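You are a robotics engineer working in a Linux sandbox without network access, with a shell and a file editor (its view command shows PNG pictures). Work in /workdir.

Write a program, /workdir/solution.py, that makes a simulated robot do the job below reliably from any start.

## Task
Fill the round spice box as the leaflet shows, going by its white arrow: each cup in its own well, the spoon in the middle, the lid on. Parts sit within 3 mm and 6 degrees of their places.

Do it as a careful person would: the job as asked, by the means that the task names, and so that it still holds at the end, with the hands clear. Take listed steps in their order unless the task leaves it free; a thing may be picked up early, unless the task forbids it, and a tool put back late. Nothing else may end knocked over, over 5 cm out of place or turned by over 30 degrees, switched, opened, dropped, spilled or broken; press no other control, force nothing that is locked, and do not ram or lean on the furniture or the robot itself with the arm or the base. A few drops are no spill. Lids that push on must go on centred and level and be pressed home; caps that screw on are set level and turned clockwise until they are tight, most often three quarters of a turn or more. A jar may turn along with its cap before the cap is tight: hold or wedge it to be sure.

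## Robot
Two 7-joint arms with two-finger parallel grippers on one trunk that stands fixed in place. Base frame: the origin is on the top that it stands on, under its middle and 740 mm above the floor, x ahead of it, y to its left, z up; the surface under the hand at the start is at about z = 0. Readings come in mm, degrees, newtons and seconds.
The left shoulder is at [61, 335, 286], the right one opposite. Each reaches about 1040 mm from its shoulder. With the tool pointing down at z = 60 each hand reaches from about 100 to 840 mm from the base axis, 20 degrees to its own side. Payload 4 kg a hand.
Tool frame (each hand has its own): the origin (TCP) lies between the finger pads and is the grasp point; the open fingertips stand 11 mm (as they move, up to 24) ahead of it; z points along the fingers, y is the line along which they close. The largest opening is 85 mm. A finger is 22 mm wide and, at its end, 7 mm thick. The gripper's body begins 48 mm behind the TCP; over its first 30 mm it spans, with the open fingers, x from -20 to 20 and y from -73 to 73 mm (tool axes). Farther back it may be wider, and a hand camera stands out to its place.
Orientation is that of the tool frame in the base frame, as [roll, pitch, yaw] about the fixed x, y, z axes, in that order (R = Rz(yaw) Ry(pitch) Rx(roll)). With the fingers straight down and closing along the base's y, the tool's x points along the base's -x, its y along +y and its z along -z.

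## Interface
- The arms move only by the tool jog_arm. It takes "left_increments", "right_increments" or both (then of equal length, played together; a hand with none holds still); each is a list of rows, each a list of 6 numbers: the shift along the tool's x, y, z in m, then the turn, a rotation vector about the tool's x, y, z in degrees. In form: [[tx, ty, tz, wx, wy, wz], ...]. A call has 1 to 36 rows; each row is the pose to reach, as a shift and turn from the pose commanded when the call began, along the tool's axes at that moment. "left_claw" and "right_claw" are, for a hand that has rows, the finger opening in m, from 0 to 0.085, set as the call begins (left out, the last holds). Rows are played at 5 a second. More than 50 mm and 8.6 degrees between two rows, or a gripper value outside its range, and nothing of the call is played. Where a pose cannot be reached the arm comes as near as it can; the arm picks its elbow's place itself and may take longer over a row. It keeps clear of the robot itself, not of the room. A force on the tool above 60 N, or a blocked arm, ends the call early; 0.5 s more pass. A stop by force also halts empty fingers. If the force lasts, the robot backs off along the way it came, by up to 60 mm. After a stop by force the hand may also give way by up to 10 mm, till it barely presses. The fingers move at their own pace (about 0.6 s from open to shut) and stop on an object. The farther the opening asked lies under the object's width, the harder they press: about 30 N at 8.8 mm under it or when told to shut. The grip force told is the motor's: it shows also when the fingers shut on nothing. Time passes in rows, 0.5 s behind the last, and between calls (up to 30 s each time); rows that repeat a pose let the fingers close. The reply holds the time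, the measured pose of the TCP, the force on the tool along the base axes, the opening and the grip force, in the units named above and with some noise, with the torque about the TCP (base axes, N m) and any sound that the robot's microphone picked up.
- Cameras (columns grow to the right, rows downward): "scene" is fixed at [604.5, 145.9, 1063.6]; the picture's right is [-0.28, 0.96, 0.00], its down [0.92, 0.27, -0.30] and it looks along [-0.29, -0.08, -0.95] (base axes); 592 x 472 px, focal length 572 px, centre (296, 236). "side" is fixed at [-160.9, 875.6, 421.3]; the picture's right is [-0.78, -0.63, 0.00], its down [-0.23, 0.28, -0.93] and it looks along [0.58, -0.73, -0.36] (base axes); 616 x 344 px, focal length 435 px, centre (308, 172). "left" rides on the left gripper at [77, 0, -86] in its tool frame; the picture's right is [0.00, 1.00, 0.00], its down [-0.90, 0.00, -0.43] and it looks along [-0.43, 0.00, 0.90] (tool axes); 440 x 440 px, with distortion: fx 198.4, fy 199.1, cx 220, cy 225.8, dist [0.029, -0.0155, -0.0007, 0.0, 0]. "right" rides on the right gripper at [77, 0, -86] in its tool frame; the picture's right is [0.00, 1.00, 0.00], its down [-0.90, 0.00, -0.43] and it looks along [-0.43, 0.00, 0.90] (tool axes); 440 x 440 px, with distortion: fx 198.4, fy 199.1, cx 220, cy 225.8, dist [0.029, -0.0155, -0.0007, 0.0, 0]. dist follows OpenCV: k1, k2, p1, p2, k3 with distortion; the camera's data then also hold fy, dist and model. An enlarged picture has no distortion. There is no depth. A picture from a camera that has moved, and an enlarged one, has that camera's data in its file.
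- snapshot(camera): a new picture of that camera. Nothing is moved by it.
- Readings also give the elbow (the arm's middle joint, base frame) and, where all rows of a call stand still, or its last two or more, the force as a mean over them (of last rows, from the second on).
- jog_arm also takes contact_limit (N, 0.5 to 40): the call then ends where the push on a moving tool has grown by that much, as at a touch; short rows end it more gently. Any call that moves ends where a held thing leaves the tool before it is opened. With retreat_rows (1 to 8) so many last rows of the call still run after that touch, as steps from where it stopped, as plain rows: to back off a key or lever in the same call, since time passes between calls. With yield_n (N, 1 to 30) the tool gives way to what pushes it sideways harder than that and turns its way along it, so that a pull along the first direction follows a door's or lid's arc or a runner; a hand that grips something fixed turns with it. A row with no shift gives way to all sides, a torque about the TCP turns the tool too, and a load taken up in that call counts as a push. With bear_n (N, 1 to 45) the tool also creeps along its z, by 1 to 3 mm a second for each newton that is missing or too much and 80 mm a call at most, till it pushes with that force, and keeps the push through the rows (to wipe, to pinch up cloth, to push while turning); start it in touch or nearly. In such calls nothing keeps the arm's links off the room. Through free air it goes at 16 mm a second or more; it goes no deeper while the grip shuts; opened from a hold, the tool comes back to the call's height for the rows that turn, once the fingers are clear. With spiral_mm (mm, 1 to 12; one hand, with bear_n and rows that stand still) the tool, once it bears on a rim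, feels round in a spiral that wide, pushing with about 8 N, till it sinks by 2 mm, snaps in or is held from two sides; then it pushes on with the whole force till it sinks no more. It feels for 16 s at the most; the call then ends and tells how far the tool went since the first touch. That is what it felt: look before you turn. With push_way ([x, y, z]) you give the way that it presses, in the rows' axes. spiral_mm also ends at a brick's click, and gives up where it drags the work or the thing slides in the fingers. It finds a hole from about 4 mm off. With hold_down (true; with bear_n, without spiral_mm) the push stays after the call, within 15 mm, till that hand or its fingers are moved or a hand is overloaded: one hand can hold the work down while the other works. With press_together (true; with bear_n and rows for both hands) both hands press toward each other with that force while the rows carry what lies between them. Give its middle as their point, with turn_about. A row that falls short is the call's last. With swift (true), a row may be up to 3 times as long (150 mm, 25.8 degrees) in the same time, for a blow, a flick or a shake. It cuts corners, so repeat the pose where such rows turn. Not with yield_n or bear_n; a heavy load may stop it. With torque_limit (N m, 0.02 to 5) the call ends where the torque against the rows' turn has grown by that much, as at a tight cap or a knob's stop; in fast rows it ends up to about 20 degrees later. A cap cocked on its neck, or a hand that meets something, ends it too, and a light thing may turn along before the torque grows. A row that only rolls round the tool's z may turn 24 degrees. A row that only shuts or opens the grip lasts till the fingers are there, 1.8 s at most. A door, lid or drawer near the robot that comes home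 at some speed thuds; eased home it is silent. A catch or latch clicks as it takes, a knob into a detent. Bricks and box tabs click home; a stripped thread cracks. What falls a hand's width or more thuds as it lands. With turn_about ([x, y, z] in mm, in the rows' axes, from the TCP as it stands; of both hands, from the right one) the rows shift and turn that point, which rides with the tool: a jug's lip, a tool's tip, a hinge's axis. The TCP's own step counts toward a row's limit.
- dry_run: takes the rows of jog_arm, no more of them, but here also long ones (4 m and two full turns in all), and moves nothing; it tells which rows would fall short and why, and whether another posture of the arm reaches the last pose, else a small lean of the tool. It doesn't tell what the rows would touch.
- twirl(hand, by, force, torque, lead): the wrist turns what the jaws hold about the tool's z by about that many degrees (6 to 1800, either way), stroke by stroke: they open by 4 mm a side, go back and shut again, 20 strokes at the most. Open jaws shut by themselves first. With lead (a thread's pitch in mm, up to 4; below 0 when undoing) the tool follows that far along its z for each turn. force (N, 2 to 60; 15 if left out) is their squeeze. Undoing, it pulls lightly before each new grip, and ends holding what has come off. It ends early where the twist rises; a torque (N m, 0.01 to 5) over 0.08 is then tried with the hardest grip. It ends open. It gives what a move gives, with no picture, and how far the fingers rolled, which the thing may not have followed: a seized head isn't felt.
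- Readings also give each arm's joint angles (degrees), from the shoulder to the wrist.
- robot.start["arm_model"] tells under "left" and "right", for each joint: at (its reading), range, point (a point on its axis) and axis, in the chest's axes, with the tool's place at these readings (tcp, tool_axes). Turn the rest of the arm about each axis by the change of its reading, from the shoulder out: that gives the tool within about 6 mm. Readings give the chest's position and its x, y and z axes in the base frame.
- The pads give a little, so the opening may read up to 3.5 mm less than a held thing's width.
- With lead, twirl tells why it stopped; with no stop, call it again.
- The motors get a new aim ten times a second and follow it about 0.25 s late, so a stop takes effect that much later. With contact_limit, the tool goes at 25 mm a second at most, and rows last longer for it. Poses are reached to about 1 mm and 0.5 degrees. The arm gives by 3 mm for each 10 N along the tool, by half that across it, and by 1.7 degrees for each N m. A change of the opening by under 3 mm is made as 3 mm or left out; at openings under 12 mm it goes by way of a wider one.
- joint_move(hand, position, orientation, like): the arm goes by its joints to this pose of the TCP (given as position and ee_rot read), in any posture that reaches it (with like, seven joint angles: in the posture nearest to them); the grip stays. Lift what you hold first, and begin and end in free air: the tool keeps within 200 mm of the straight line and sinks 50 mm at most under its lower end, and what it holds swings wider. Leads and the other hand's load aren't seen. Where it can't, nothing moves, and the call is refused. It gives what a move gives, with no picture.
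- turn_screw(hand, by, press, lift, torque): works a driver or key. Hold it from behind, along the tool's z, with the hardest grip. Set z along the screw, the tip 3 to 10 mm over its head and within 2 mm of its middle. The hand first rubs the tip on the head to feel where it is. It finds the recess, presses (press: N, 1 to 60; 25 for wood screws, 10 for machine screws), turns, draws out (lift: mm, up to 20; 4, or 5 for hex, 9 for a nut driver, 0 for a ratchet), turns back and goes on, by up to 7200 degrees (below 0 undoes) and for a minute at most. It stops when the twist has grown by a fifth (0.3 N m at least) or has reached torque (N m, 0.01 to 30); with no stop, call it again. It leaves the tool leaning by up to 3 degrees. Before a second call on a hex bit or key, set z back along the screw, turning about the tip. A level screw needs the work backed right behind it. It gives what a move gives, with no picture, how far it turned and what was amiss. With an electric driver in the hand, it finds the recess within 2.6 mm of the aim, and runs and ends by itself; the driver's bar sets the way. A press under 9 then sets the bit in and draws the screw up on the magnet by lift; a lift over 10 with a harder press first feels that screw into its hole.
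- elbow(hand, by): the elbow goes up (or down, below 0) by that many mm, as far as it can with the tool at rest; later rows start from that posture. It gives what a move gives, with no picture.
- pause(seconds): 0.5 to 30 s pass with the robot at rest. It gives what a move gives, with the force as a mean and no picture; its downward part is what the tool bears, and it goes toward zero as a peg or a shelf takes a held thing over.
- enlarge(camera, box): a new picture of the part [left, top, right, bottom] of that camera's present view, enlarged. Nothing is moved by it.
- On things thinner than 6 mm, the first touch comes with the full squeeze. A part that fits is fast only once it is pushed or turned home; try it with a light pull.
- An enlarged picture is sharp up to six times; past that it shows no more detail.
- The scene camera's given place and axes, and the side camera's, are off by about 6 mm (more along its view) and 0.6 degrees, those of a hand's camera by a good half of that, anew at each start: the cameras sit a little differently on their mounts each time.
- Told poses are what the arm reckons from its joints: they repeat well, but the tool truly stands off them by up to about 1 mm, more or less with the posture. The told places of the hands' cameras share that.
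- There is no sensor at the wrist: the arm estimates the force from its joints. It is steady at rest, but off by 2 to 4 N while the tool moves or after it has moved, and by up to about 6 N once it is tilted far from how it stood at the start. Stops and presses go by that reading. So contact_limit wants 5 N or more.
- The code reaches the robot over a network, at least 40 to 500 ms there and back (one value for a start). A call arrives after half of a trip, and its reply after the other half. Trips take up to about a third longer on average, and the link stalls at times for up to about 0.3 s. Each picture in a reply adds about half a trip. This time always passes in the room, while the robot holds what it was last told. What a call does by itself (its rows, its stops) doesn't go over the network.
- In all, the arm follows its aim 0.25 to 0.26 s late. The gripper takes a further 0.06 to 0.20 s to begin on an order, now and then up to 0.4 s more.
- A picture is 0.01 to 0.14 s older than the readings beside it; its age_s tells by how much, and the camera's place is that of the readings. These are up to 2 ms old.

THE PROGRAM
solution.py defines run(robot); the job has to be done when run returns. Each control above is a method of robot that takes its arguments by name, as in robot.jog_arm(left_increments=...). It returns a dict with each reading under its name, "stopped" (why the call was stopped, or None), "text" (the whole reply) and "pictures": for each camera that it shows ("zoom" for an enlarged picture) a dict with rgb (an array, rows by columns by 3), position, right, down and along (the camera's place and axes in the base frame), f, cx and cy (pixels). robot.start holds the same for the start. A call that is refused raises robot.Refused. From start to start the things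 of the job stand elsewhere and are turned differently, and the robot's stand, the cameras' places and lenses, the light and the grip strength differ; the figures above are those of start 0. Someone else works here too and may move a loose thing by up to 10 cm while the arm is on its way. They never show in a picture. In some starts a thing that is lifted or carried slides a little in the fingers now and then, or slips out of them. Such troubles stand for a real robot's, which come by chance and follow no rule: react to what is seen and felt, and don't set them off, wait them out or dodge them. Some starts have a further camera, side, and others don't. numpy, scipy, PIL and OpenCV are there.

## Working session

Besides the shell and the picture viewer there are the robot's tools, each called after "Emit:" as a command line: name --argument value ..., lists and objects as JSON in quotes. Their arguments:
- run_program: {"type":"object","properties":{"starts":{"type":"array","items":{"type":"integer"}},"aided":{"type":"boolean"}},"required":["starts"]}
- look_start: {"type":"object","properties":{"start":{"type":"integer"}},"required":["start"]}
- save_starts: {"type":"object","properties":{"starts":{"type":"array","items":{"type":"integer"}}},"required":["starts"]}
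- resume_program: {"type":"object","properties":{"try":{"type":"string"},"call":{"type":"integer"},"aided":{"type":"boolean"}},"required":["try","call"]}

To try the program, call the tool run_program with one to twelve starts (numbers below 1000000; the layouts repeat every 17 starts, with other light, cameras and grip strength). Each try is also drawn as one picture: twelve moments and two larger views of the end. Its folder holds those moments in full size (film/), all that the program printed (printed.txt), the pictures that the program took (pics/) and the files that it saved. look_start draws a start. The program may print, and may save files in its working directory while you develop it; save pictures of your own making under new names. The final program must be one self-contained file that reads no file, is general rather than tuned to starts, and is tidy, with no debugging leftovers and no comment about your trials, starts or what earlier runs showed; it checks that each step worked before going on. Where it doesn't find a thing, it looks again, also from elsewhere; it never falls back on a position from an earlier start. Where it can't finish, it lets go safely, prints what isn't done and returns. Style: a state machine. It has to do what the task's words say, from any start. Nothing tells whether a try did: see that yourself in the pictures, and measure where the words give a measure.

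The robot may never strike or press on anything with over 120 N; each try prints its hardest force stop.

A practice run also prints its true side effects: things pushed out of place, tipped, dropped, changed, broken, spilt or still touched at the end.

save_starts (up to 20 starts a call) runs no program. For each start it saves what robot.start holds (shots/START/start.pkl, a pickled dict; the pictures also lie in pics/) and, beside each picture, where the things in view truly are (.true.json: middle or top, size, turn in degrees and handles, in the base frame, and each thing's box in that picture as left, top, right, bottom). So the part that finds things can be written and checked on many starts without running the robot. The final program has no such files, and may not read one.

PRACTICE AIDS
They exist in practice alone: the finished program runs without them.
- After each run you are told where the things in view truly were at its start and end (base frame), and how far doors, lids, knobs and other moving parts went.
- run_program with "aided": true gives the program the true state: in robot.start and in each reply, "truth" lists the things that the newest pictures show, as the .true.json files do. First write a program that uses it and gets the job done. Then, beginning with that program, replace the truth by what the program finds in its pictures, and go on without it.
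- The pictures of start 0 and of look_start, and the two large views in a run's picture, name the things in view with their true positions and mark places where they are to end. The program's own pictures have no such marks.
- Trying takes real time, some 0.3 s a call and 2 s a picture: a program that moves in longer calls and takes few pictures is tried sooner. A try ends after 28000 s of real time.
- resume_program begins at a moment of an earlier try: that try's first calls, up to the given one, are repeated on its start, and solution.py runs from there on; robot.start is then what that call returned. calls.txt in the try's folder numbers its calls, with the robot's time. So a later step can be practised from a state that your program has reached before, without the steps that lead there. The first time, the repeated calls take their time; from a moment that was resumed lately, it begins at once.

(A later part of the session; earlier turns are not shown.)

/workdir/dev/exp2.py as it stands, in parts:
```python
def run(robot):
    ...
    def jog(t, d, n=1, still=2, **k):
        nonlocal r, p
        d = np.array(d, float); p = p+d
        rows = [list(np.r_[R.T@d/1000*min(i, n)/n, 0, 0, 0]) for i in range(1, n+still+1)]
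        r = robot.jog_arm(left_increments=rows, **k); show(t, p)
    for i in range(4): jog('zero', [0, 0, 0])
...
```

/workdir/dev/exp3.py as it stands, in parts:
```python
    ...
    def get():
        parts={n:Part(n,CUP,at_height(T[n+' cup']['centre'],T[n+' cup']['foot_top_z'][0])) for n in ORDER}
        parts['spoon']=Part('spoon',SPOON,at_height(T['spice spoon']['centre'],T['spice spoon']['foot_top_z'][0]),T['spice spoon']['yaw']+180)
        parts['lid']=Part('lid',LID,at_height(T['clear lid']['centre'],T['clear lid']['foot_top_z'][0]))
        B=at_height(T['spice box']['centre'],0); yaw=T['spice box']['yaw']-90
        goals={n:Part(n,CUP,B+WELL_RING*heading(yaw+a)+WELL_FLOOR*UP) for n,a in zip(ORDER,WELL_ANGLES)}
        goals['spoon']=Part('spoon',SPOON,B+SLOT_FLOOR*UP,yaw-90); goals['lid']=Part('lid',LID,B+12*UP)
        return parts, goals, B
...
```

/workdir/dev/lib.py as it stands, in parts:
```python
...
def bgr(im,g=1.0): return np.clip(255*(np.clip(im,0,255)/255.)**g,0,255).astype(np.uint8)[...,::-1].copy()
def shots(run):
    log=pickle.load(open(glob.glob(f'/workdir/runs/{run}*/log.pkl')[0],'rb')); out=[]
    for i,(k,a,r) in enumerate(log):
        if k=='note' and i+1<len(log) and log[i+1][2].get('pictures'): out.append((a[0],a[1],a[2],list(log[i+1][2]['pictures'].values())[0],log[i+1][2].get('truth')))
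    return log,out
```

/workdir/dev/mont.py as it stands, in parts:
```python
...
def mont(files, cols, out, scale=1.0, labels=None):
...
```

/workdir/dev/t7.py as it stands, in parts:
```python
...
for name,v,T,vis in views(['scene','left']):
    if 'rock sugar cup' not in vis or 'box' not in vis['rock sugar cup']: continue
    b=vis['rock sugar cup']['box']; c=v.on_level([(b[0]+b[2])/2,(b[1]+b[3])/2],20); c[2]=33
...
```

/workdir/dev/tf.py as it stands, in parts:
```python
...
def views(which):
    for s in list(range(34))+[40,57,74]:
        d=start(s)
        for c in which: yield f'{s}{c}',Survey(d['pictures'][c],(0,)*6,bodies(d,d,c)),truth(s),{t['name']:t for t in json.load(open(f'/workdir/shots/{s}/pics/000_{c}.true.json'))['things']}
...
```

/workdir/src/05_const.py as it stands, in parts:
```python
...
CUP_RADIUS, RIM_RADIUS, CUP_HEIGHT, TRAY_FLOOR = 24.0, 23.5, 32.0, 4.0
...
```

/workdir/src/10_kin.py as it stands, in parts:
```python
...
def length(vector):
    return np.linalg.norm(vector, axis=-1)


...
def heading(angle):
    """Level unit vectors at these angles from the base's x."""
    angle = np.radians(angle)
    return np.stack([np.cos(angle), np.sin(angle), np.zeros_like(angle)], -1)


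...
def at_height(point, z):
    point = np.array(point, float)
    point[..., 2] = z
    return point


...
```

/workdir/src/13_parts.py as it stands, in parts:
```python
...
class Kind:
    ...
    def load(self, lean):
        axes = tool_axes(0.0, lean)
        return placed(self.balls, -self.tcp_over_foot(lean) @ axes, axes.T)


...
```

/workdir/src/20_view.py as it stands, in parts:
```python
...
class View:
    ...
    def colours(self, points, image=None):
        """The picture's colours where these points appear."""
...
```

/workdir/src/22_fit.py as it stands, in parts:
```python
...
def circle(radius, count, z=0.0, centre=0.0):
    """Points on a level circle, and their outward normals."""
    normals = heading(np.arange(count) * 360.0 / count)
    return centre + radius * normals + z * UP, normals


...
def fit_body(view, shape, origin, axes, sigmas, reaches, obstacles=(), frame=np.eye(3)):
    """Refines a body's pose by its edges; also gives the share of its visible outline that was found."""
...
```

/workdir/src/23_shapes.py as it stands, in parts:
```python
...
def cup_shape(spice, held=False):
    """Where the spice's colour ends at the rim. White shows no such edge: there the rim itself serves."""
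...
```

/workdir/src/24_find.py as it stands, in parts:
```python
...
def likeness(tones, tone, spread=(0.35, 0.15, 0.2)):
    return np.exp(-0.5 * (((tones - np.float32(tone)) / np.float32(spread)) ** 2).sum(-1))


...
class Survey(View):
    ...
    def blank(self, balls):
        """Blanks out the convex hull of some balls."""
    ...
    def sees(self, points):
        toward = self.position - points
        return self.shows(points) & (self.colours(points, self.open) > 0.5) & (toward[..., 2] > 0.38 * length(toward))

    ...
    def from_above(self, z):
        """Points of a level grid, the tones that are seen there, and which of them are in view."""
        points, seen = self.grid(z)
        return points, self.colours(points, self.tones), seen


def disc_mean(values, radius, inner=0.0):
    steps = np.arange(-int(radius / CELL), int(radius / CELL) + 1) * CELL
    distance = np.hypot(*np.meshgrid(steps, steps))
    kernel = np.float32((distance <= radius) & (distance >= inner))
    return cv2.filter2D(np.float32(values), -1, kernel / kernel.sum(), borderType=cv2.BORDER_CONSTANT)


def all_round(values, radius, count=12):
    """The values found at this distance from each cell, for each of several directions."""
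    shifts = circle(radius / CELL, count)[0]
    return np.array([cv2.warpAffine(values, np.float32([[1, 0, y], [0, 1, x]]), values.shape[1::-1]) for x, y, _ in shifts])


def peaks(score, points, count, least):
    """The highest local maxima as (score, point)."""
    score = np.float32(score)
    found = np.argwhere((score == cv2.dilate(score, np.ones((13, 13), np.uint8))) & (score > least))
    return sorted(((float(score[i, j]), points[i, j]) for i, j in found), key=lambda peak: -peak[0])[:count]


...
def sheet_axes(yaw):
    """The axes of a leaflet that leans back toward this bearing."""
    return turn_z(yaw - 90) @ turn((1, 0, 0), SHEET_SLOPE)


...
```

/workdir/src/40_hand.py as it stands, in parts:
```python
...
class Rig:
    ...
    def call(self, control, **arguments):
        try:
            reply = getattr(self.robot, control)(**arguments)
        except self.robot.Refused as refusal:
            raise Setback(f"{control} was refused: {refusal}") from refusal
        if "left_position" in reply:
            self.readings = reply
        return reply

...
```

```bash
cd /workdir; cat dev/lib.py dev/rec.py dev/exp3.py dev/tf.py dev/tc.py dev/cal.py; grep -n "def fingers" -A12 dev/t3.py
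```

```text
import glob,pickle,json,sys,os
for f in sorted(glob.glob('/workdir/src/*.py')): exec(compile(open(f).read(),f,'exec'))
sys.path.insert(0,'/workdir/dev')
from mont import mont
np.set_printoptions(precision=2,suppress=True,linewidth=200)
def start(s): return pickle.load(open(f'/workdir/shots/{s}/start.pkl','rb'))
def truth(s):
    T={}
    for c in ('scene','left','right','side'):
        try:
            for t in json.load(open(f'/workdir/shots/{s}/pics/000_{c}.true.json'))['things']: T.setdefault(t['name'],t)
        except FileNotFoundError: pass
    return T
def loadpic(path):
    d=json.load(open(path[:-4]+'.json')); d['rgb']=cv2.imread(path)[...,::-1].copy(); return d
def bgr(im,g=1.0): return np.clip(255*(np.clip(im,0,255)/255.)**g,0,255).astype(np.uint8)[...,::-1].copy()
def shots(run):
    log=pickle.load(open(glob.glob(f'/workdir/runs/{run}*/log.pkl')[0],'rb')); out=[]
    for i,(k,a,r) in enumerate(log):
        if k=='note' and i+1<len(log) and log[i+1][2].get('pictures'): out.append((a[0],a[1],a[2],list(log[i+1][2]['pictures'].values())[0],log[i+1][2].get('truth')))
    return log,out

import pickle, time
np.set_printoptions(precision=1, suppress=True, linewidth=200)
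LOG = []
class Recorder:
    def __init__(self, robot):
        self._r = robot; self.start = robot.start; self.Refused = robot.Refused
        LOG.append(('start', {}, robot.start))
    def __getattr__(self, name):
        def f(**k):
            r = getattr(self._r, name)(**k)
            LOG.append((name, k, r))
            if name in ('jog_arm', 'joint_move') and r['stopped'] and 'as much as was asked' not in r['stopped']: print('   #', len(LOG)-1, name, 'stopped:', r['stopped'])
            return r
        return f
def note(*a): LOG.append(('note', a, {}))

import sys
class Quiet:
    def __init__(self): self.f = open('out.txt', 'w')
    def write(self, t): self.f.write(t); self.f.flush()
    def flush(self): pass
sys.stdout = Quiet()

ORDER=['cardamom','rose petal','clove','turmeric','dried peel','cinnamon','rock sugar','chilli']
def run(robot):
    try: run2(Recorder(robot))
    finally: pickle.dump(LOG, open('log.pkl', 'wb'))
def run2(robot):
    rig = Rig(robot); T = {t['name']: t for t in robot.start['truth']}
    L=T['spice box leaflet']; u=heading(L['yaw']+90.); foot=at_height(L['centre'],0)-96.5*u
    ax=turn_z(L['yaw']+90.)@turn_y(-62)
    t=T['cup tray']; tu=heading(t['yaw']+90.); tv=heading(t['yaw']+180.); tc=np.array(t['centre'])
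    fixed=[TABLE]+MAST+[block(foot+ax[:,0]*148,ax,(155,218,10)),wall(tu,tc@tu+320),wall(-tv,-tc@tv+860)]
    if 'napkin' in T: n=np.array(T['napkin']['centre']); fixed+=[column(n+dx*tu,40,55) for dx in (-50,0,50)]
    def get():
        parts={n:Part(n,CUP,at_height(T[n+' cup']['centre'],T[n+' cup']['foot_top_z'][0])) for n in ORDER}
        parts['spoon']=Part('spoon',SPOON,at_height(T['spice spoon']['centre'],T['spice spoon']['foot_top_z'][0]),T['spice spoon']['yaw']+180)
        parts['lid']=Part('lid',LID,at_height(T['clear lid']['centre'],T['clear lid']['foot_top_z'][0]))
        B=at_height(T['spice box']['centre'],0); yaw=T['spice box']['yaw']-90
        goals={n:Part(n,CUP,B+WELL_RING*heading(yaw+a)+WELL_FLOOR*UP) for n,a in zip(ORDER,WELL_ANGLES)}
        goals['spoon']=Part('spoon',SPOON,B+SLOT_FLOOR*UP,yaw-90); goals['lid']=Part('lid',LID,B+12*UP)
        return parts, goals, B
    def planner(hand, n=None):
        parts, goals, B = get()
        return Planner(hand.arm, fixed+[column(B,114,19)]+rig.other(hand).obstacles()+[x for m,p in parts.items() if m!=n for x in p.obstacles()])
    def travel(hand, q):
        path = planner(hand).joint_path(hand.joints, q, 85)
        hand.swing(path)
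    def park(hand):
        sg = 1 if hand.name == 'left' else -1
        ps = np.array([[*(hand.arm.base+r*heading(sg*az)+330*UP), sg*az+y, 0] for y in (90, -90, 180) for az in (20, 40, 60, 80) for r in (200, 260)])
        i, q, c = planner(hand).postures(ps, 85); k = np.argmin(c+0.1*np.abs(q-hand.joints).sum(1)-0.5*sg*ps[i, 1]); travel(hand, q[k])
    snaps = {}
    def look(hand, tag, p, rad):
        if hand.name not in snaps: snaps[hand.name] = robot.start['pictures'][hand.name], Rotation.from_euler('xyz', robot.start[hand.name+'_ee_rot'], degrees=True).as_matrix(), np.array(robot.start[hand.name+'_position'])
        c, R0, p0 = snaps[hand.name]; v = View(c)
        u = v.project((p-hand.position)@hand.axes@R0.T+p0); s = rad/v.grain((p-hand.position)@hand.axes@R0.T+p0)
        s = min(s, 219); u = np.clip(u, s, 440-s)
        note(tag, hand.name, rig.readings)
        r = rig.call('enlarge', camera=hand.name, box=[int(x) for x in (*(u-s), *(u+s))])
        for t in r['truth']:
            if t['name'] in T and length(np.array(t['centre'])-T[t['name']]['centre']) > 2: print('  moved', t['name'], t['centre'], t.get('foot_top_z'), t.get('yaw'), t.get('tilt'))
            T[t['name']] = t
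    for h in ('right', 'left'): park(rig.hands[h])
    note('survey', 'scene', rig.readings); rig.call('snapshot', camera='scene')
    if 'side' in robot.start['pictures']: note('survey', 'side', rig.readings); rig.call('snapshot', camera='side')
    def calib(hand):
        B = get()[2]; az = bearing(B-hand.arm.base)
        for y, lean in ((az+100, 0), (az+180, 0), (az+260, 0)):
            ps = np.array([[*(B+150*UP), y+dy, lean] for dy in (0, -15, 15)])
            i, q, c = planner(hand).postures(ps, 85)
            if not len(i): continue
            k = np.argmin(c+0.1*np.abs(q-hand.joints).sum(1)); travel(hand, q[k]); hand.glide([ps[i[k]]])
            look(hand, 'calib', B+20*UP, 135)
            if y == az+180: note('wide', hand.name, rig.readings); rig.call('snapshot', camera=hand.name)
    def do(n, hand):
        parts, goals, B = get(); part, goal = parts[n], goals[n]; kind = part.kind
        picks = []
        for lean in kind.leans:
            pk = planner(hand, n).pick(part, goal, lean)
            if pk: picks.append(pk)
            if pk and pk.cost < 90: break
        if not picks: raise Setback('no pick')
        pk = min(picks, key=lambda p: p.cost); print(n, 'grasp', pk.grasp, round(pk.cost), rig.readings['clock'])
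        travel(hand, pk.joints)
        hand.glide([pk.hover], opening=kind.opening)
        look(hand, 'hover '+n, part.foot+kind.height*UP, 130 if n == 'lid' else 55)
        part = get()[0][n]
        grasp = part.grasps(pk.grasp[3:4], pk.grasp[4])[0]
        if length(grasp-pk.grasp) > 3: print('MOVED', grasp-pk.grasp); note('widemoved '+n, hand.name, rig.readings); rig.call('snapshot', camera=hand.name); raise Setback('moved')
        hand.glide([shifted(grasp, -30*pose_axes(grasp)[:, 2])])
        ok = hand.feel(grasp); hand.set_opening(max(kind.width-10, 0))
        print('  gripped', ok, hand.width, hand.reading('gripper_force'))
        lift = part.lift(grasp, pk.backward); hand.glide(lift[1:], stride=12)
        i, corners, cost = planner(hand, n).carry(hand.joints[None], lift[-1:], np.zeros(1), part, goal)
        print('  carry', len(corners), round(cost), hand.width)
        hand.glide(corners)
        look(hand, 'held '+n, hand.position, 300)
        if n != 'lid': look(hand, 'heldzoom '+n, hand.position, 50)
        goal = get()[1][n]
        end = goal.grasps(corners[-1, 3:4], grasp[4])[0]
        off = get()[0][n].foot-at_height(goal.foot, kind.carry_height)
        if length(off) > 1.8: print('  SLID', off); end = shifted(end, -off)
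        hand.glide([shifted(end, 15*UP)], stride=12)
        ok = hand.feel(shifted(end, -4*UP), stride=2, limit=8 if n != 'lid' else 20)
        print('  placed', ok, hand.position-end[:3], hand.width)
        hand.set_opening(kind.release)
        hand.glide([shifted(end, 60*UP)])
        look(hand, 'placed '+n, goal.foot, 130)
    calib(rig.hands['left'])
    for n in get()[0]:
        hand = rig.hands['right' if n == 'lid' else 'left']
        if n == 'lid':
            park(rig.hands['left']); note('survey2', 'scene', rig.readings); rig.call('snapshot', camera='scene'); calib(hand)
        for attempt in range(3):
            try: do(n, hand); break
            except Setback as e:
                print('SETBACK', e, hand.width, hand.position)
                note('setback '+n, hand.name, rig.readings); r = rig.call('snapshot', camera=hand.name)
                for t in r['truth']:
                    if t['name'] in T and length(np.array(t['centre'])-T[t['name']]['centre']) > 2: print('  moved', t['name'], t['centre'], t.get('foot_top_z'), t.get('yaw'), t.get('tilt'))
                    T[t['name']] = t
                hand.set_opening(get()[0][n].kind.opening)
                hand.glide([shifted(hand.pose, 40*UP)])
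    park(hand)
    note('end', 'scene', rig.readings); rig.call('snapshot', camera='scene')
exec(open('/workdir/dev/lib.py').read())
import time
def bodies(d,rd,own=None):
    out=[]
    for h in HANDS:
        arm=Arm(d['arm_model'][h],np.array(d['chest position']),d['chest axes'])
        tcp,ax,pts,_=arm.forward(np.array(rd[h+'_joint angles'])); lb=link_balls(pts)
        tcp=np.array(rd[h+'_position']); ax=Rotation.from_euler('xyz',rd[h+'_ee_rot'],degrees=True).as_matrix()
        parts=hand_parts(min(85,rd[h+'_width']))
        out+=[placed(p,tcp,ax) for p in (parts[:5] if h==own else parts)]
        out+=[lb[i:i+2] for i in range(11)]+[np.array([[*arm.base[:2],z,46] for z in(46,230)])]
    out+=[np.array([(0,0,z,50) for z in(45,60)],float),np.array([(x,0,104,30) for x in(-95,45)],float),np.array([(0,0,110,26),(-245,0,1000,26)],float)]
    return out
def views(which):
    for s in list(range(34))+[40,57,74]:
        d=start(s)
        for c in which: yield f'{s}{c}',Survey(d['pictures'][c],(0,)*6,bodies(d,d,c)),truth(s),{t['name']:t for t in json.load(open(f'/workdir/shots/{s}/pics/000_{c}.true.json'))['things']}
if __name__=='__main__':
  mode=sys.argv[1]; which=sys.argv[2].split(','); t0=time.time(); out=[]
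  for name,v,T,vis in views(which):
    if not v.useful: out.append(name+' useless'); continue
    if mode=='leaflet':
        f=find_leaflet(v); L=T['spice box leaflet']; foot=at_height(L['centre'],0)-96.5*heading(L['yaw']+90.)
        out.append(f"{name} {f[2]:.2f} {length(f[0]-foot):.0f} {wrapped(bearing(f[1][:,0])-L['yaw']):.0f}" if f else name+' -')
    if mode=='box':
        f=find_box(v,(),()); L=T['spice box']
        out.append(f"{name} {f[2]:.2f} {length(f[0][:2]-L['centre'][:2]):.0f} {wrapped(bearing(f[1][:,0])-L['yaw']+90):.0f}" if f else name+' -')
    if mode=='spoon':
        f=find_spoon(v,11); L=T['spice spoon']
        if f: o,a,q=fit_body(v,spoon_shape,f[1],turn_z(f[2]),np.array([8,8,1,0,0,8]),(6,4,3))
        out.append(f"{name} {f[0]:.2f} {q:.2f} {length(o[:2]-L['centre'][:2]):.0f} {wrapped(bearing(a[:,0])-L['yaw']-180):.0f}" if f else name+' -'+'!'*('spice spoon' in vis))
    if mode=='lid':
        r=[]; L=T.get('clear lid',{'centre':[0,0,0]})
        for sc,p in find_knobs(v):
            o,a,q=fit_body(v,lid_shape,p,np.eye(3),np.array([8,8,3,0,0,0]),(7,5,3)); r.append(f"{sc:.2f}/{q:.2f}/{length(o[:2]-L['centre'][:2]):.0f}")
        out.append(name+' '+' '.join(r))
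  print(' | '.join(out)); print(time.time()-t0)
exec(open('/workdir/dev/tf.py').read().split("if __name__==")[0])
t0=time.time(); R={k:([],[],[]) for k in SPICES}
def gen():
    for x in views(sys.argv[1].split(',')): yield x
for name,v,T,vis in gen():
    L=T['spice box leaflet']; foot=at_height(L['centre'],0)-96.5*heading(L['yaw']+90.)
    v.blank(np.column_stack([foot+np.array([(x,y,0) for x in(-210,210) for y in(50,300)])@sheet_axes(L['yaw']+90.).T,np.ones(4)]))
    F=find_cups(v,SPICES); B=np.array(T['spice box']['centre'])
    for k,c in F.items():
        t=T.get(k+' cup'); got=False
        for sc,p in c:
            o,a,q=fit_body(v,cup_shape(k),p,np.eye(3),np.array([5,5,2,0,0,0]),(4,3,2))
            ok=t and length(o[:2]-t['centre'][:2])<(38 if 'scene' in name else 14)
            if ok and not got: got=True; R[k][0].append((round(sc,2),round(q,2),name))
            elif not ok: R[k][1].append((round(sc,2),round(q,2),name,'B'*int(length(o[:2]-B[:2])<114),o[:2].round().astype(int).tolist()))
        if t and not got and v.sees(at_height(t['centre'],33)+circle(20,8)[0]).all(): R[k][2].append(name)
for k,(a,b,c) in R.items():
    f=lambda x:x[0]*x[1]
    print(k,len(a),'median',np.median([x[:2] for x in a],0),'\n  low',sorted(a,key=f)[:5],'\n  false',sorted(b,key=f)[::-1][:4],'\n  missed',c)
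print(time.time()-t0)
exec(open('/workdir/dev/lib.py').read())
RUNS=['011_start0','011_start1','011_start2','011_start4','011_start6']
def cal(run):
    log,S=shots(run); T={t['name']:t for t in log[0][2]['truth']}; out={}
    for h in HANDS:
        V=[View(s[3]) for s in S if s[0]=='calib' and s[1]==h]
        if not V: continue
        B=at_height(T['spice box']['centre'],0); yaw=T['spice box']['yaw']-90
        filled=range(8) if h=='right' else ()
        obs=[column(B+WELL_RING*heading(yaw+WELL_ANGLES[k]),24,39) for k in filled]
        m,o,a,q=calibrate(V,box_shape(filled),B+[5,-6,0],turn_z(yaw+2),obs)
        out[h]=(m,o,a,q,o-B,wrapped(bearing(a[:,0])-yaw),[fit_body(v,box_shape(filled),o,a,np.array([5,5,5,0,0,2]),(2,1.5,1),obs)[0]-o for v in V])
    return out
if __name__=='__main__':
    C={}
    for r in RUNS:
        C[r]=cal(r)
        for h,(m,o,a,q,d,dy,ds) in C[r].items(): print(r,h,m,np.array(q),d[:2],round(dy,2),np.array(ds).ravel())
    pickle.dump(C,open('dev/cal.pkl','wb'))
16:def fingers(tcp,ax,w):
17-    tip=finger_tip(w)
18-    return [block(tcp+ax@[0,s*(w/2+y),tip-z],ax,(x,y+0.7,h)) for s in(-1,1) for x,y,z,h in((12,4,20,21),(14,8,32,18),(20,17,62,26))]+[block(tcp+ax@[0,0,-70],ax,(20,75,24))]
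19-def bundle(D,shape,g,reaches,names):
20-    g=np.array(g,float); ch=np.zeros((len(D),6)); sig=np.array([1,1,.7,.01,.01,.5])
21-    for reach in reaches:
22-        seen=[Sighting(d[0],shape(g),*moved(d[1],d[2],np.eye(3),c),reach,fingers(*d[4:])) for d,c in zip(D,ch)]
23-        idx=[]
24-        for d,c,s in zip(D,ch,seen):
25-            o,a=moved(d[1],d[2],np.eye(3),c); rows=shape(g)((d[0].position-o)@a); idx.append(~hidden(d[0],o+rows[:,:3]@a.T,fingers(*d[4:])))
26-        def res(x):
27-            out=[]
28-            for d,c,s,i in zip(D,x[len(g):].reshape(-1,6),seen,idx):
```

View /workdir/start0/pics/000_scene.png

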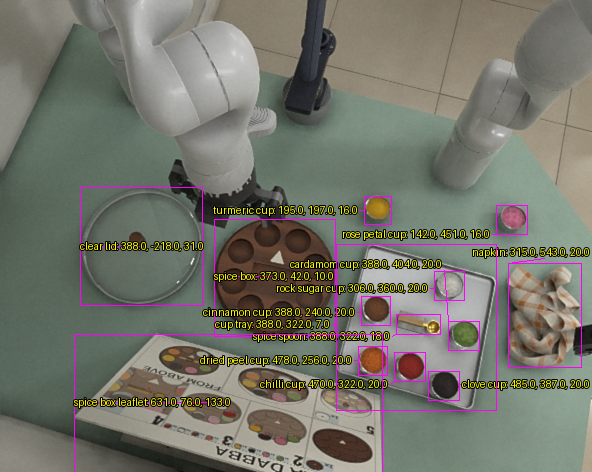

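```bash
cd /workdir; export OMP_NUM_THREADS=1; cat dev/mont.py; cat > dev/tw.py <<'E'
exec(open('/workdir/dev/tf.py').read().split("if __name__==")[0])
ims=[]
for name,v,T,vis in views(['scene','left']):
    t=T.get('rock sugar cup')
    if not t or 'rock sugar cup' not in vis: continue
    c=at_height(t['centre'],t['foot_top_z'][1])
    if not v.sees(c): continue
    x,y=np.meshgrid(np.arange(-60,60,1.),np.arange(-60,60,1.),indexing='ij')
    im=v.colours(c+np.stack([x,y,0*x],-1)); im=bgr(im)
    cv2.putText(im,name,(2,10),0,0.4,(0,0,255)); ims.append(im)
print(len(ims))
n=12
ims+= [0*ims[0]]*(-len(ims)%n)
cv2.imwrite('pics/white.png',np.vstack([np.hstack(ims[i:i+n]) for i in range(0,len(ims),n)]))
E
python dev/tw.py
```

```text
import sys, cv2, numpy as np
def mont(files, cols, out, scale=1.0, labels=None):
    ims=[cv2.imread(f) if isinstance(f,str) else f for f in files]
    ims=[cv2.resize(i,None,fx=scale,fy=scale,interpolation=cv2.INTER_AREA if scale<1 else cv2.INTER_CUBIC) if scale!=1 else i for i in ims]
    h=max(i.shape[0] for i in ims); w=max(i.shape[1] for i in ims)
    rows=(len(ims)+cols-1)//cols
    M=np.zeros((rows*h,cols*w,3),np.uint8)
    for k,i in enumerate(ims):
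        r,c=divmod(k,cols); M[r*h:r*h+i.shape[0],c*w:c*w+i.shape[1]]=i
        t=labels[k] if labels else (files[k][-32:] if isinstance(files[k],str) else str(k))
        cv2.putText(M,str(t),(c*w+3,r*h+14),cv2.FONT_HERSHEY_SIMPLEX,0.45,(0,255,255),1)
    cv2.imwrite(out,M)
if __name__=='__main__':
    mont(sys.argv[4:],int(sys.argv[1]),sys.argv[3],float(sys.argv[2]))
60
```

View /workdir/pics/white.png

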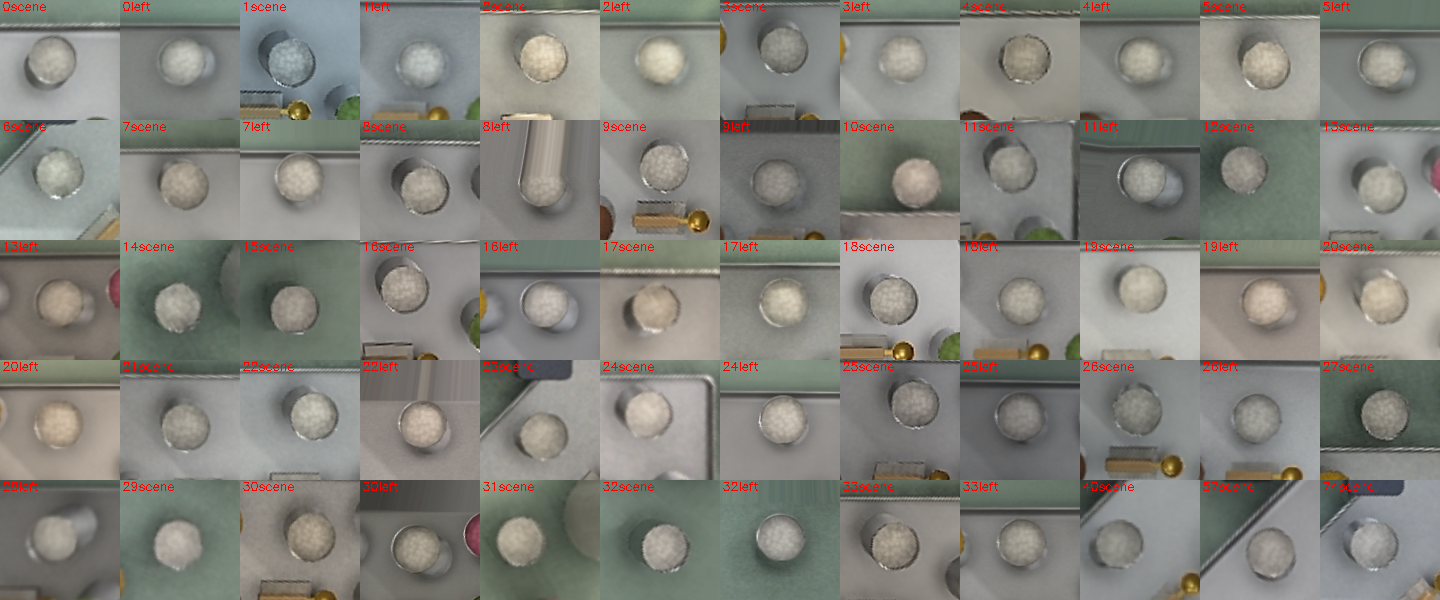

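```bash
cd /workdir; export OMP_NUM_THREADS=1; cat > dev/tw2.py <<'E'
exec(open('/workdir/dev/tf.py').read().split("if __name__==")[0])
def white_score(view):
    points, tones, seen = view.from_above(CUP_HEIGHT + 1)
    light = np.ascontiguousarray(tones[..., 0])
    inside = disc_mean(tones, 15)
    smooth = cv2.blur(light,(3,3))
    near = all_round(smooth, 14, 16)
    dip = np.min([all_round(light, r, 16) for r in (20, 21.5, 23, 24.5)], 0)
    drop = np.sort(np.minimum(near, inside[...,0]) - dip, 0)
    even = np.sqrt(np.maximum(disc_mean(smooth**2, 13) - disc_mean(smooth, 13)**2, 0))
    like = disc_mean(likeness(tones, (0.35,0.15,0.02), (0.5,0.1,0.14)), 15)
    return points, np.clip(drop/0.1,0,1)[:8].mean(0)*like*np.exp(-0.5*(even/0.06)**2)*(disc_mean(seen, 22) > 0.7), drop, even, like
A=[];Bf=[];M=[]
for name,v,T,vis in views(['scene','left']):
    if not v.useful: continue
    L=T['spice box leaflet']; foot=at_height(L['centre'],0)-96.5*heading(L['yaw']+90.)
    v.blank(np.column_stack([foot+np.array([(x,y,0) for x in(-210,210) for y in(0,300)])@sheet_axes(L['yaw']+90.).T,np.ones(4)]))
    t=T.get('rock sugar cup'); got=False
    P,S,drop,even,like=white_score(v)
    for sc,p in peaks(S,P,4,0.1):
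        o,a,q=fit_body(v,cup_shape('rock sugar'),at_height(p,2),np.eye(3),np.array([5,5,2,0,0,0]),(4,3,2))
        ok=t and length(p[:2]-t['centre'][:2])<(38 if 'scene' in name else 14)
        if ok and not got: got=True; A.append((round(sc,2),round(q,2),name))
        elif not ok: Bf.append((round(sc,2),round(q,2),name,p[:2].round().tolist()))
    if t and not got and v.sees(at_height(t['centre'],33)+circle(20,8)[0]).all(): M.append(name)
print(len(A),np.median([a[:2] for a in A],0),sorted(A)[:12]); print(len(Bf),sorted(Bf)[::-1][:12]); print(M)
E
python dev/tw2.py
```

```text
60 [0.81 0.38] [(0.57, 0.71, '17scene'), (0.7, 0.46, '25scene'), (0.71, 0.46, '4scene'), (0.72, 0.21, '40scene'), (0.74, 0.38, '8left'), (0.74, 0.44, '33scene'), (0.75, 0.25, '10scene'), (0.75, 0.35, '21scene'), (0.76, 0.27, '14scene'), (0.76, 0.38, '5left'), (0.77, 0.4, '6scene'), (0.77, 0.56, '12scene')]
234 [(0.74, 0.0, '0left', [266.0, 696.0]), (0.69, 0.0, '21left', [396.0, 575.0]), (0.66, 0.06, '24scene', [420.0, 299.0]), (0.64, 0.17, '31scene', [340.0, -2.0]), (0.64, 0.15, '20scene', [328.0, 115.0]), (0.64, 0.0, '10scene', [-118.0, 192.0]), (0.63, 0.21, '33scene', [344.0, 105.0]), (0.62, 0.31, '1scene', [433.0, 401.0]), (0.62, 0.25, '28scene', [492.0, 133.0]), (0.62, 0.23, '12scene', [332.0, 294.0]), (0.62, 0.12, '31left', [442.0, 170.0]), (0.61, 0.35, '2scene', [480.0, 120.0])]
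[]
```

```bash
cd /workdir; export OMP_NUM_THREADS=1; cat > dev/tw3.py <<'E'
exec(open('/workdir/dev/tw2.py').read().split("A=[]")[0])
data=[]
for name,v,T,vis in views(['scene','left']):
    if not v.useful: continue
    L=T['spice box leaflet']; foot=at_height(L['centre'],0)-96.5*heading(L['yaw']+90.)
    v.blank(np.column_stack([foot+np.array([(x,y,0) for x in(-210,210) for y in(0,300)])@sheet_axes(L['yaw']+90.).T,np.ones(4)]))
    t=T.get('rock sugar cup'); got=False
    P,S,drop,even,like=white_score(v)
    for sc,p in peaks(S,P,4,0.3):
        ok=t and length(p[:2]-t['centre'][:2])<(38 if 'scene' in name else 14)
        if ok and got: continue
        got|=bool(ok)
        x,y=np.meshgrid(np.arange(-40,40.1,1.),np.arange(-40,40.1,1.),indexing='ij')
        data.append((bool(ok),sc,name,p,v.colours(p+np.stack([x,y,0*x],-1),v.tones),v.colours(p+np.stack([x,y,0*x],-1))))
pickle.dump(data,open('/tmp/w.pkl','wb'))
F=sorted([d for d in data if not d[0]],key=lambda d:-d[1])[:34]
ims=[bgr(d[5]) for d in F]
cv2.imwrite('pics/white.png',np.vstack([np.hstack(ims[i:i+17]) for i in (0,17)]))
E
python dev/tw3.py
```

```text
(no output)
```

View /workdir/pics/white.png

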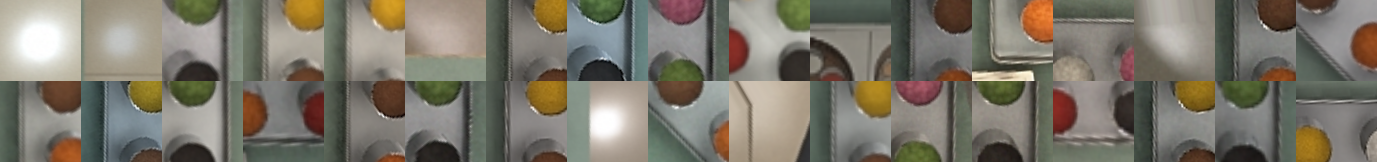

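```bash
cd /workdir; export OMP_NUM_THREADS=1; cat > dev/tw4.py <<'E'
exec(open('/workdir/dev/lib.py').read())
data=pickle.load(open('/tmp/w.pkl','rb'))
def feats(tones):
    L=np.float32(tones[...,0]); best=None; out=[]
    for dx in(-2,0,2):
      for dy in(-2,0,2):
        a=np.radians(np.arange(0,360,10.))[:,None]; r=np.arange(10,30,1.)[None]
        pol=cv2.remap(L,np.float32(40+dy+r*np.sin(a)),np.float32(40+dx+r*np.cos(a)),cv2.INTER_LINEAR)
        pol=ndimage.gaussian_filter1d(pol,1,axis=0,mode='wrap')
        rad=(pol[:,:-3]-pol[:,3:])[:,7:13].max(1)   # r 17..22 -> 20..25
        s=np.sort(np.clip(rad/0.08,0,1))
        out.append((s[:9].mean(),s[:18].mean(),np.sort(rad)[:9].mean()))
    return np.max(out,0)
F=np.array([feats(d[4]) for d in data]); ok=np.array([d[0] for d in data]); sc=np.array([d[1] for d in data])
for k in range(3):
    print(k,np.sort(F[ok,k])[:8],np.sort(F[~ok,k])[::-1][:8])
    g=F[:,k]*sc; print('  ',np.sort(g[ok])[:8],np.sort(g[~ok])[::-1][:8])
E
python dev/tw4.py
```

```text
0 [0.48 0.5  0.58 0.61 0.65 0.68 0.69 0.71] [0.83 0.82 0.81 0.74 0.71 0.69 0.69 0.69]
   [0.33 0.36 0.36 0.47 0.54 0.54 0.57 0.58] [0.48 0.46 0.43 0.41 0.4  0.4  0.39 0.39]
1 [0.7  0.74 0.79 0.8  0.83 0.84 0.84 0.84] [0.91 0.9  0.87 0.85 0.85 0.85 0.84 0.84]
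   [0.45 0.51 0.55 0.62 0.64 0.65 0.68 0.69] [0.54 0.53 0.53 0.52 0.5  0.49 0.49 0.49]
2 [0.04 0.04 0.05 0.05 0.05 0.06 0.06 0.06] [0.08 0.08 0.08 0.07 0.07 0.07 0.07 0.07]
   [0.03 0.03 0.03 0.04 0.04 0.05 0.05 0.05] [0.05 0.05 0.04 0.04 0.04 0.04 0.04 0.04]
```

```bash
cd /workdir; export OMP_NUM_THREADS=1; ls runs; grep -h -B3 -A3 -i "left the tool" runs/011_start*/out.txt runs/011_start*/printed.txt 2>/dev/null | cut -c1-200 | head -40; cat > dev/t8.py <<'E'
exec(open('/workdir/dev/lib.py').read())
for run in ('011_start0','011_start2'):
    log,S=shots(run)
    for i,(k,a,r) in enumerate(log):
        if k=='jog_arm' and r['stopped'] and 'left the tool' in r['stopped']:
            for j in range(i-4,i+1):
                k2,a2,r2=log[j]
                if 'left_position' in r2: print(run,j,k2,len(a2.get('left_increments',[])),r2['clock'],r2['left_position'],r2['left_width'],r2['stopped'])
            print(r['text'][-400:].replace('\n',' | '))
E
python dev/t8.py
```

```text
002_start6
003_start13
004_start13
006_start3
007_start9
008_start13
009_start13
010_start13
011_start0
011_start1
011_start2
011_start4
011_start5
011_start6
  moved rose petal cup [443.0, 77.0, 24.0] [8.0, 40.0] 20.0 0
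clove grasp [485.  387.   39.7 280.    0. ] 40 95.7
  gripped True 47.9 24.2
   # 68 jog_arm stopped: stopped in row 7 (left hand): the held thing left the tool; the commanded pose is now the measured one
SETBACK the left arm was stopped on its way 38.4 [485.2 387.   89.7]
  moved clove cup [482.0, 387.0, 20.0] [4.0, 36.0] 95.0 0
clove grasp [482.  387.   39.7 280.    0. ] 40 113.7
--
rock sugar grasp [306.  222.   39.7 310.    0. ] 84 221.7
  gripped True 48.0 17.7
  carry 2 34 48.0
   # 150 jog_arm stopped: stopped in row 7 (left hand): the held thing left the tool; the commanded pose is now the measured one
SETBACK the left arm was stopped on its way 38.0 [293.3 116.1  89.4]
  moved rock sugar cup [304.0, 146.0, 20.0] [4.0, 36.0] -119.0 0
rock sugar grasp [304.  146.   39.7 100.    0. ] 48 243.0
--
chilli grasp [470.  222.   39.7 230.    0. ] 36 271.4
  gripped True 48.0 18.6
  carry 2 27 48.0
   # 183 jog_arm stopped: stopped in row 4 (left hand): the held thing left the tool; the commanded pose is now the measured one
SETBACK the left arm was stopped on its way 38.0 [443.7 186.2  89.8]
  moved chilli cup [468.0, 217.0, 20.0] [4.0, 36.0] -88.0 0
chilli grasp [468.  217.   39.7 230.    0. ] 36 301.4
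011_start0 65 jog_arm 5 103.9 [484.6, 387.1, 69.8] 66.5 None
011_start0 66 jog_arm 11 106.7 [485.1, 387.3, 39.7] 66.5 None
011_start0 67 jog_arm 4 108.5 [485.1, 387.3, 39.8] 47.9 None
011_start0 68 jog_arm 8 110.4 [485.2, 387.0, 89.7] 38.4 stopped in row 7 (left hand): the held thing left the tool; the commanded pose is now the measured one
dth: 85.2 | right_gripper_force: 0.0 | right_joint angles: [-39.3, -15.4, 0.6, 114.8, 0.3, 80.3, 89.7] | right_elbow: [-29.8, -264.1, 691.8] | left joints allow a turn about the tool's z of: [150.0, -320.0] | chest position: [-0.1, 0.1, 285.8] | chest axes: [[1.0, 0.0, 0.0], [0.0, 1.0, 0.0], [0.0, 0.0, 1.0]] | stopped in row 7 (left hand): the held thing left the tool; the commanded pose is now the measured one
011_start2 146 jog_arm 11 233.3 [305.4, 221.8, 40.1] 66.0 None
011_start2 147 jog_arm 4 235.1 [306.2, 221.9, 39.8] 48.0 None
011_start2 148 jog_arm 8 237.4 [305.7, 222.1, 89.9] 48.0 None
011_start2 150 jog_arm 15 239.7 [293.3, 116.1, 89.4] 38.0 stopped in row 7 (left hand): the held thing left the tool; the commanded pose is now the measured one
width: 85.2 | right_gripper_force: 0.1 | right_joint angles: [-55.2, -6.7, 4.4, 108.5, 0.6, 78.1, 89.4] | right_elbow: [28.2, -293.0, 704.0] | left joints allow a turn about the tool's z of: [240.0, -270.0] | chest position: [-0.1, 0.1, 285.8] | chest axes: [[1.0, 0.0, 0.0], [0.0, 1.0, 0.0], [0.0, 0.0, 1.0]] | stopped in row 7 (left hand): the held thing left the tool; the commanded pose is now the measured one
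011_start2 179 jog_arm 11 292.0 [470.1, 221.7, 39.6] 66.0 None
011_start2 180 jog_arm 4 293.8 [470.1, 221.7, 39.9] 48.0 None
011_start2 181 jog_arm 8 296.1 [470.4, 222.4, 89.9] 48.0 None
011_start2 183 jog_arm 16 297.9 [443.7, 186.2, 89.8] 38.0 stopped in row 4 (left hand): the held thing left the tool; the commanded pose is now the measured one
85.2 | right_gripper_force: 0.1 | right_joint angles: [-55.2, -6.7, 4.4, 108.5, 0.6, 78.1, 89.4] | right_elbow: [28.2, -293.0, 704.0] | left joints allow a turn about the tool's z of: [120.0, -360.0] | chest position: [-0.1, 0.1, 285.8] | chest axes: [[1.0, 0.0001, 0.0], [-0.0001, 1.0, 0.0], [0.0, 0.0, 1.0]] | stopped in row 4 (left hand): the held thing left the tool; the commanded pose is now the measured one
```

```bash
cd /workdir; export OMP_NUM_THREADS=1; cat dev/show.py; cat > dev/t9.py <<'E'
exec(open('/workdir/dev/lib.py').read())
log,S=shots('011_start1')
sel=[s for s in S if s[0] in ('hover rock sugar','hover cinnamon','held rock sugar','heldzoom rock sugar','held spoon','hover lid','held lid','placed lid')]
print([(s[0],s[3]['rgb'].shape) for s in sel])
mont([cv2.resize(bgr(s[3]['rgb']),(400,400),interpolation=cv2.INTER_AREA) for s in sel],4,'pics/m.png',labels=[s[0] for s in sel])
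E
python dev/t9.py
```

```text
exec(open('/workdir/dev/lib.py').read())
import re
def shots(run):
    log=pickle.load(open(glob.glob(f'/workdir/runs/{run}*/log.pkl')[0],'rb')); out=[]
    for i,(k,a,r) in enumerate(log):
        if k=='note' and i+1<len(log) and log[i+1][2].get('pictures'): out.append((a[0],a[1],a[2],list(log[i+1][2]['pictures'].values())[0],log[i+1][2].get('truth')))
    return log,out
if __name__=='__main__':
    log,S=shots(sys.argv[1]); S=[s for s in S if re.search(sys.argv[2],s[0])]
    mont([bgr(s[3]['rgb']) for s in S],int(sys.argv[3]),'dev/m1.png',float(sys.argv[4]),[s[0] for s in S])
[('hover cinnamon', (440, 440, 3)), ('hover rock sugar', (440, 440, 3)), ('held rock sugar', (440, 440, 3)), ('heldzoom rock sugar', (440, 440, 3)), ('held spoon', (440, 440, 3)), ('hover lid', (440, 440, 3)), ('held lid', (440, 440, 3)), ('placed lid', (440, 440, 3))]
```

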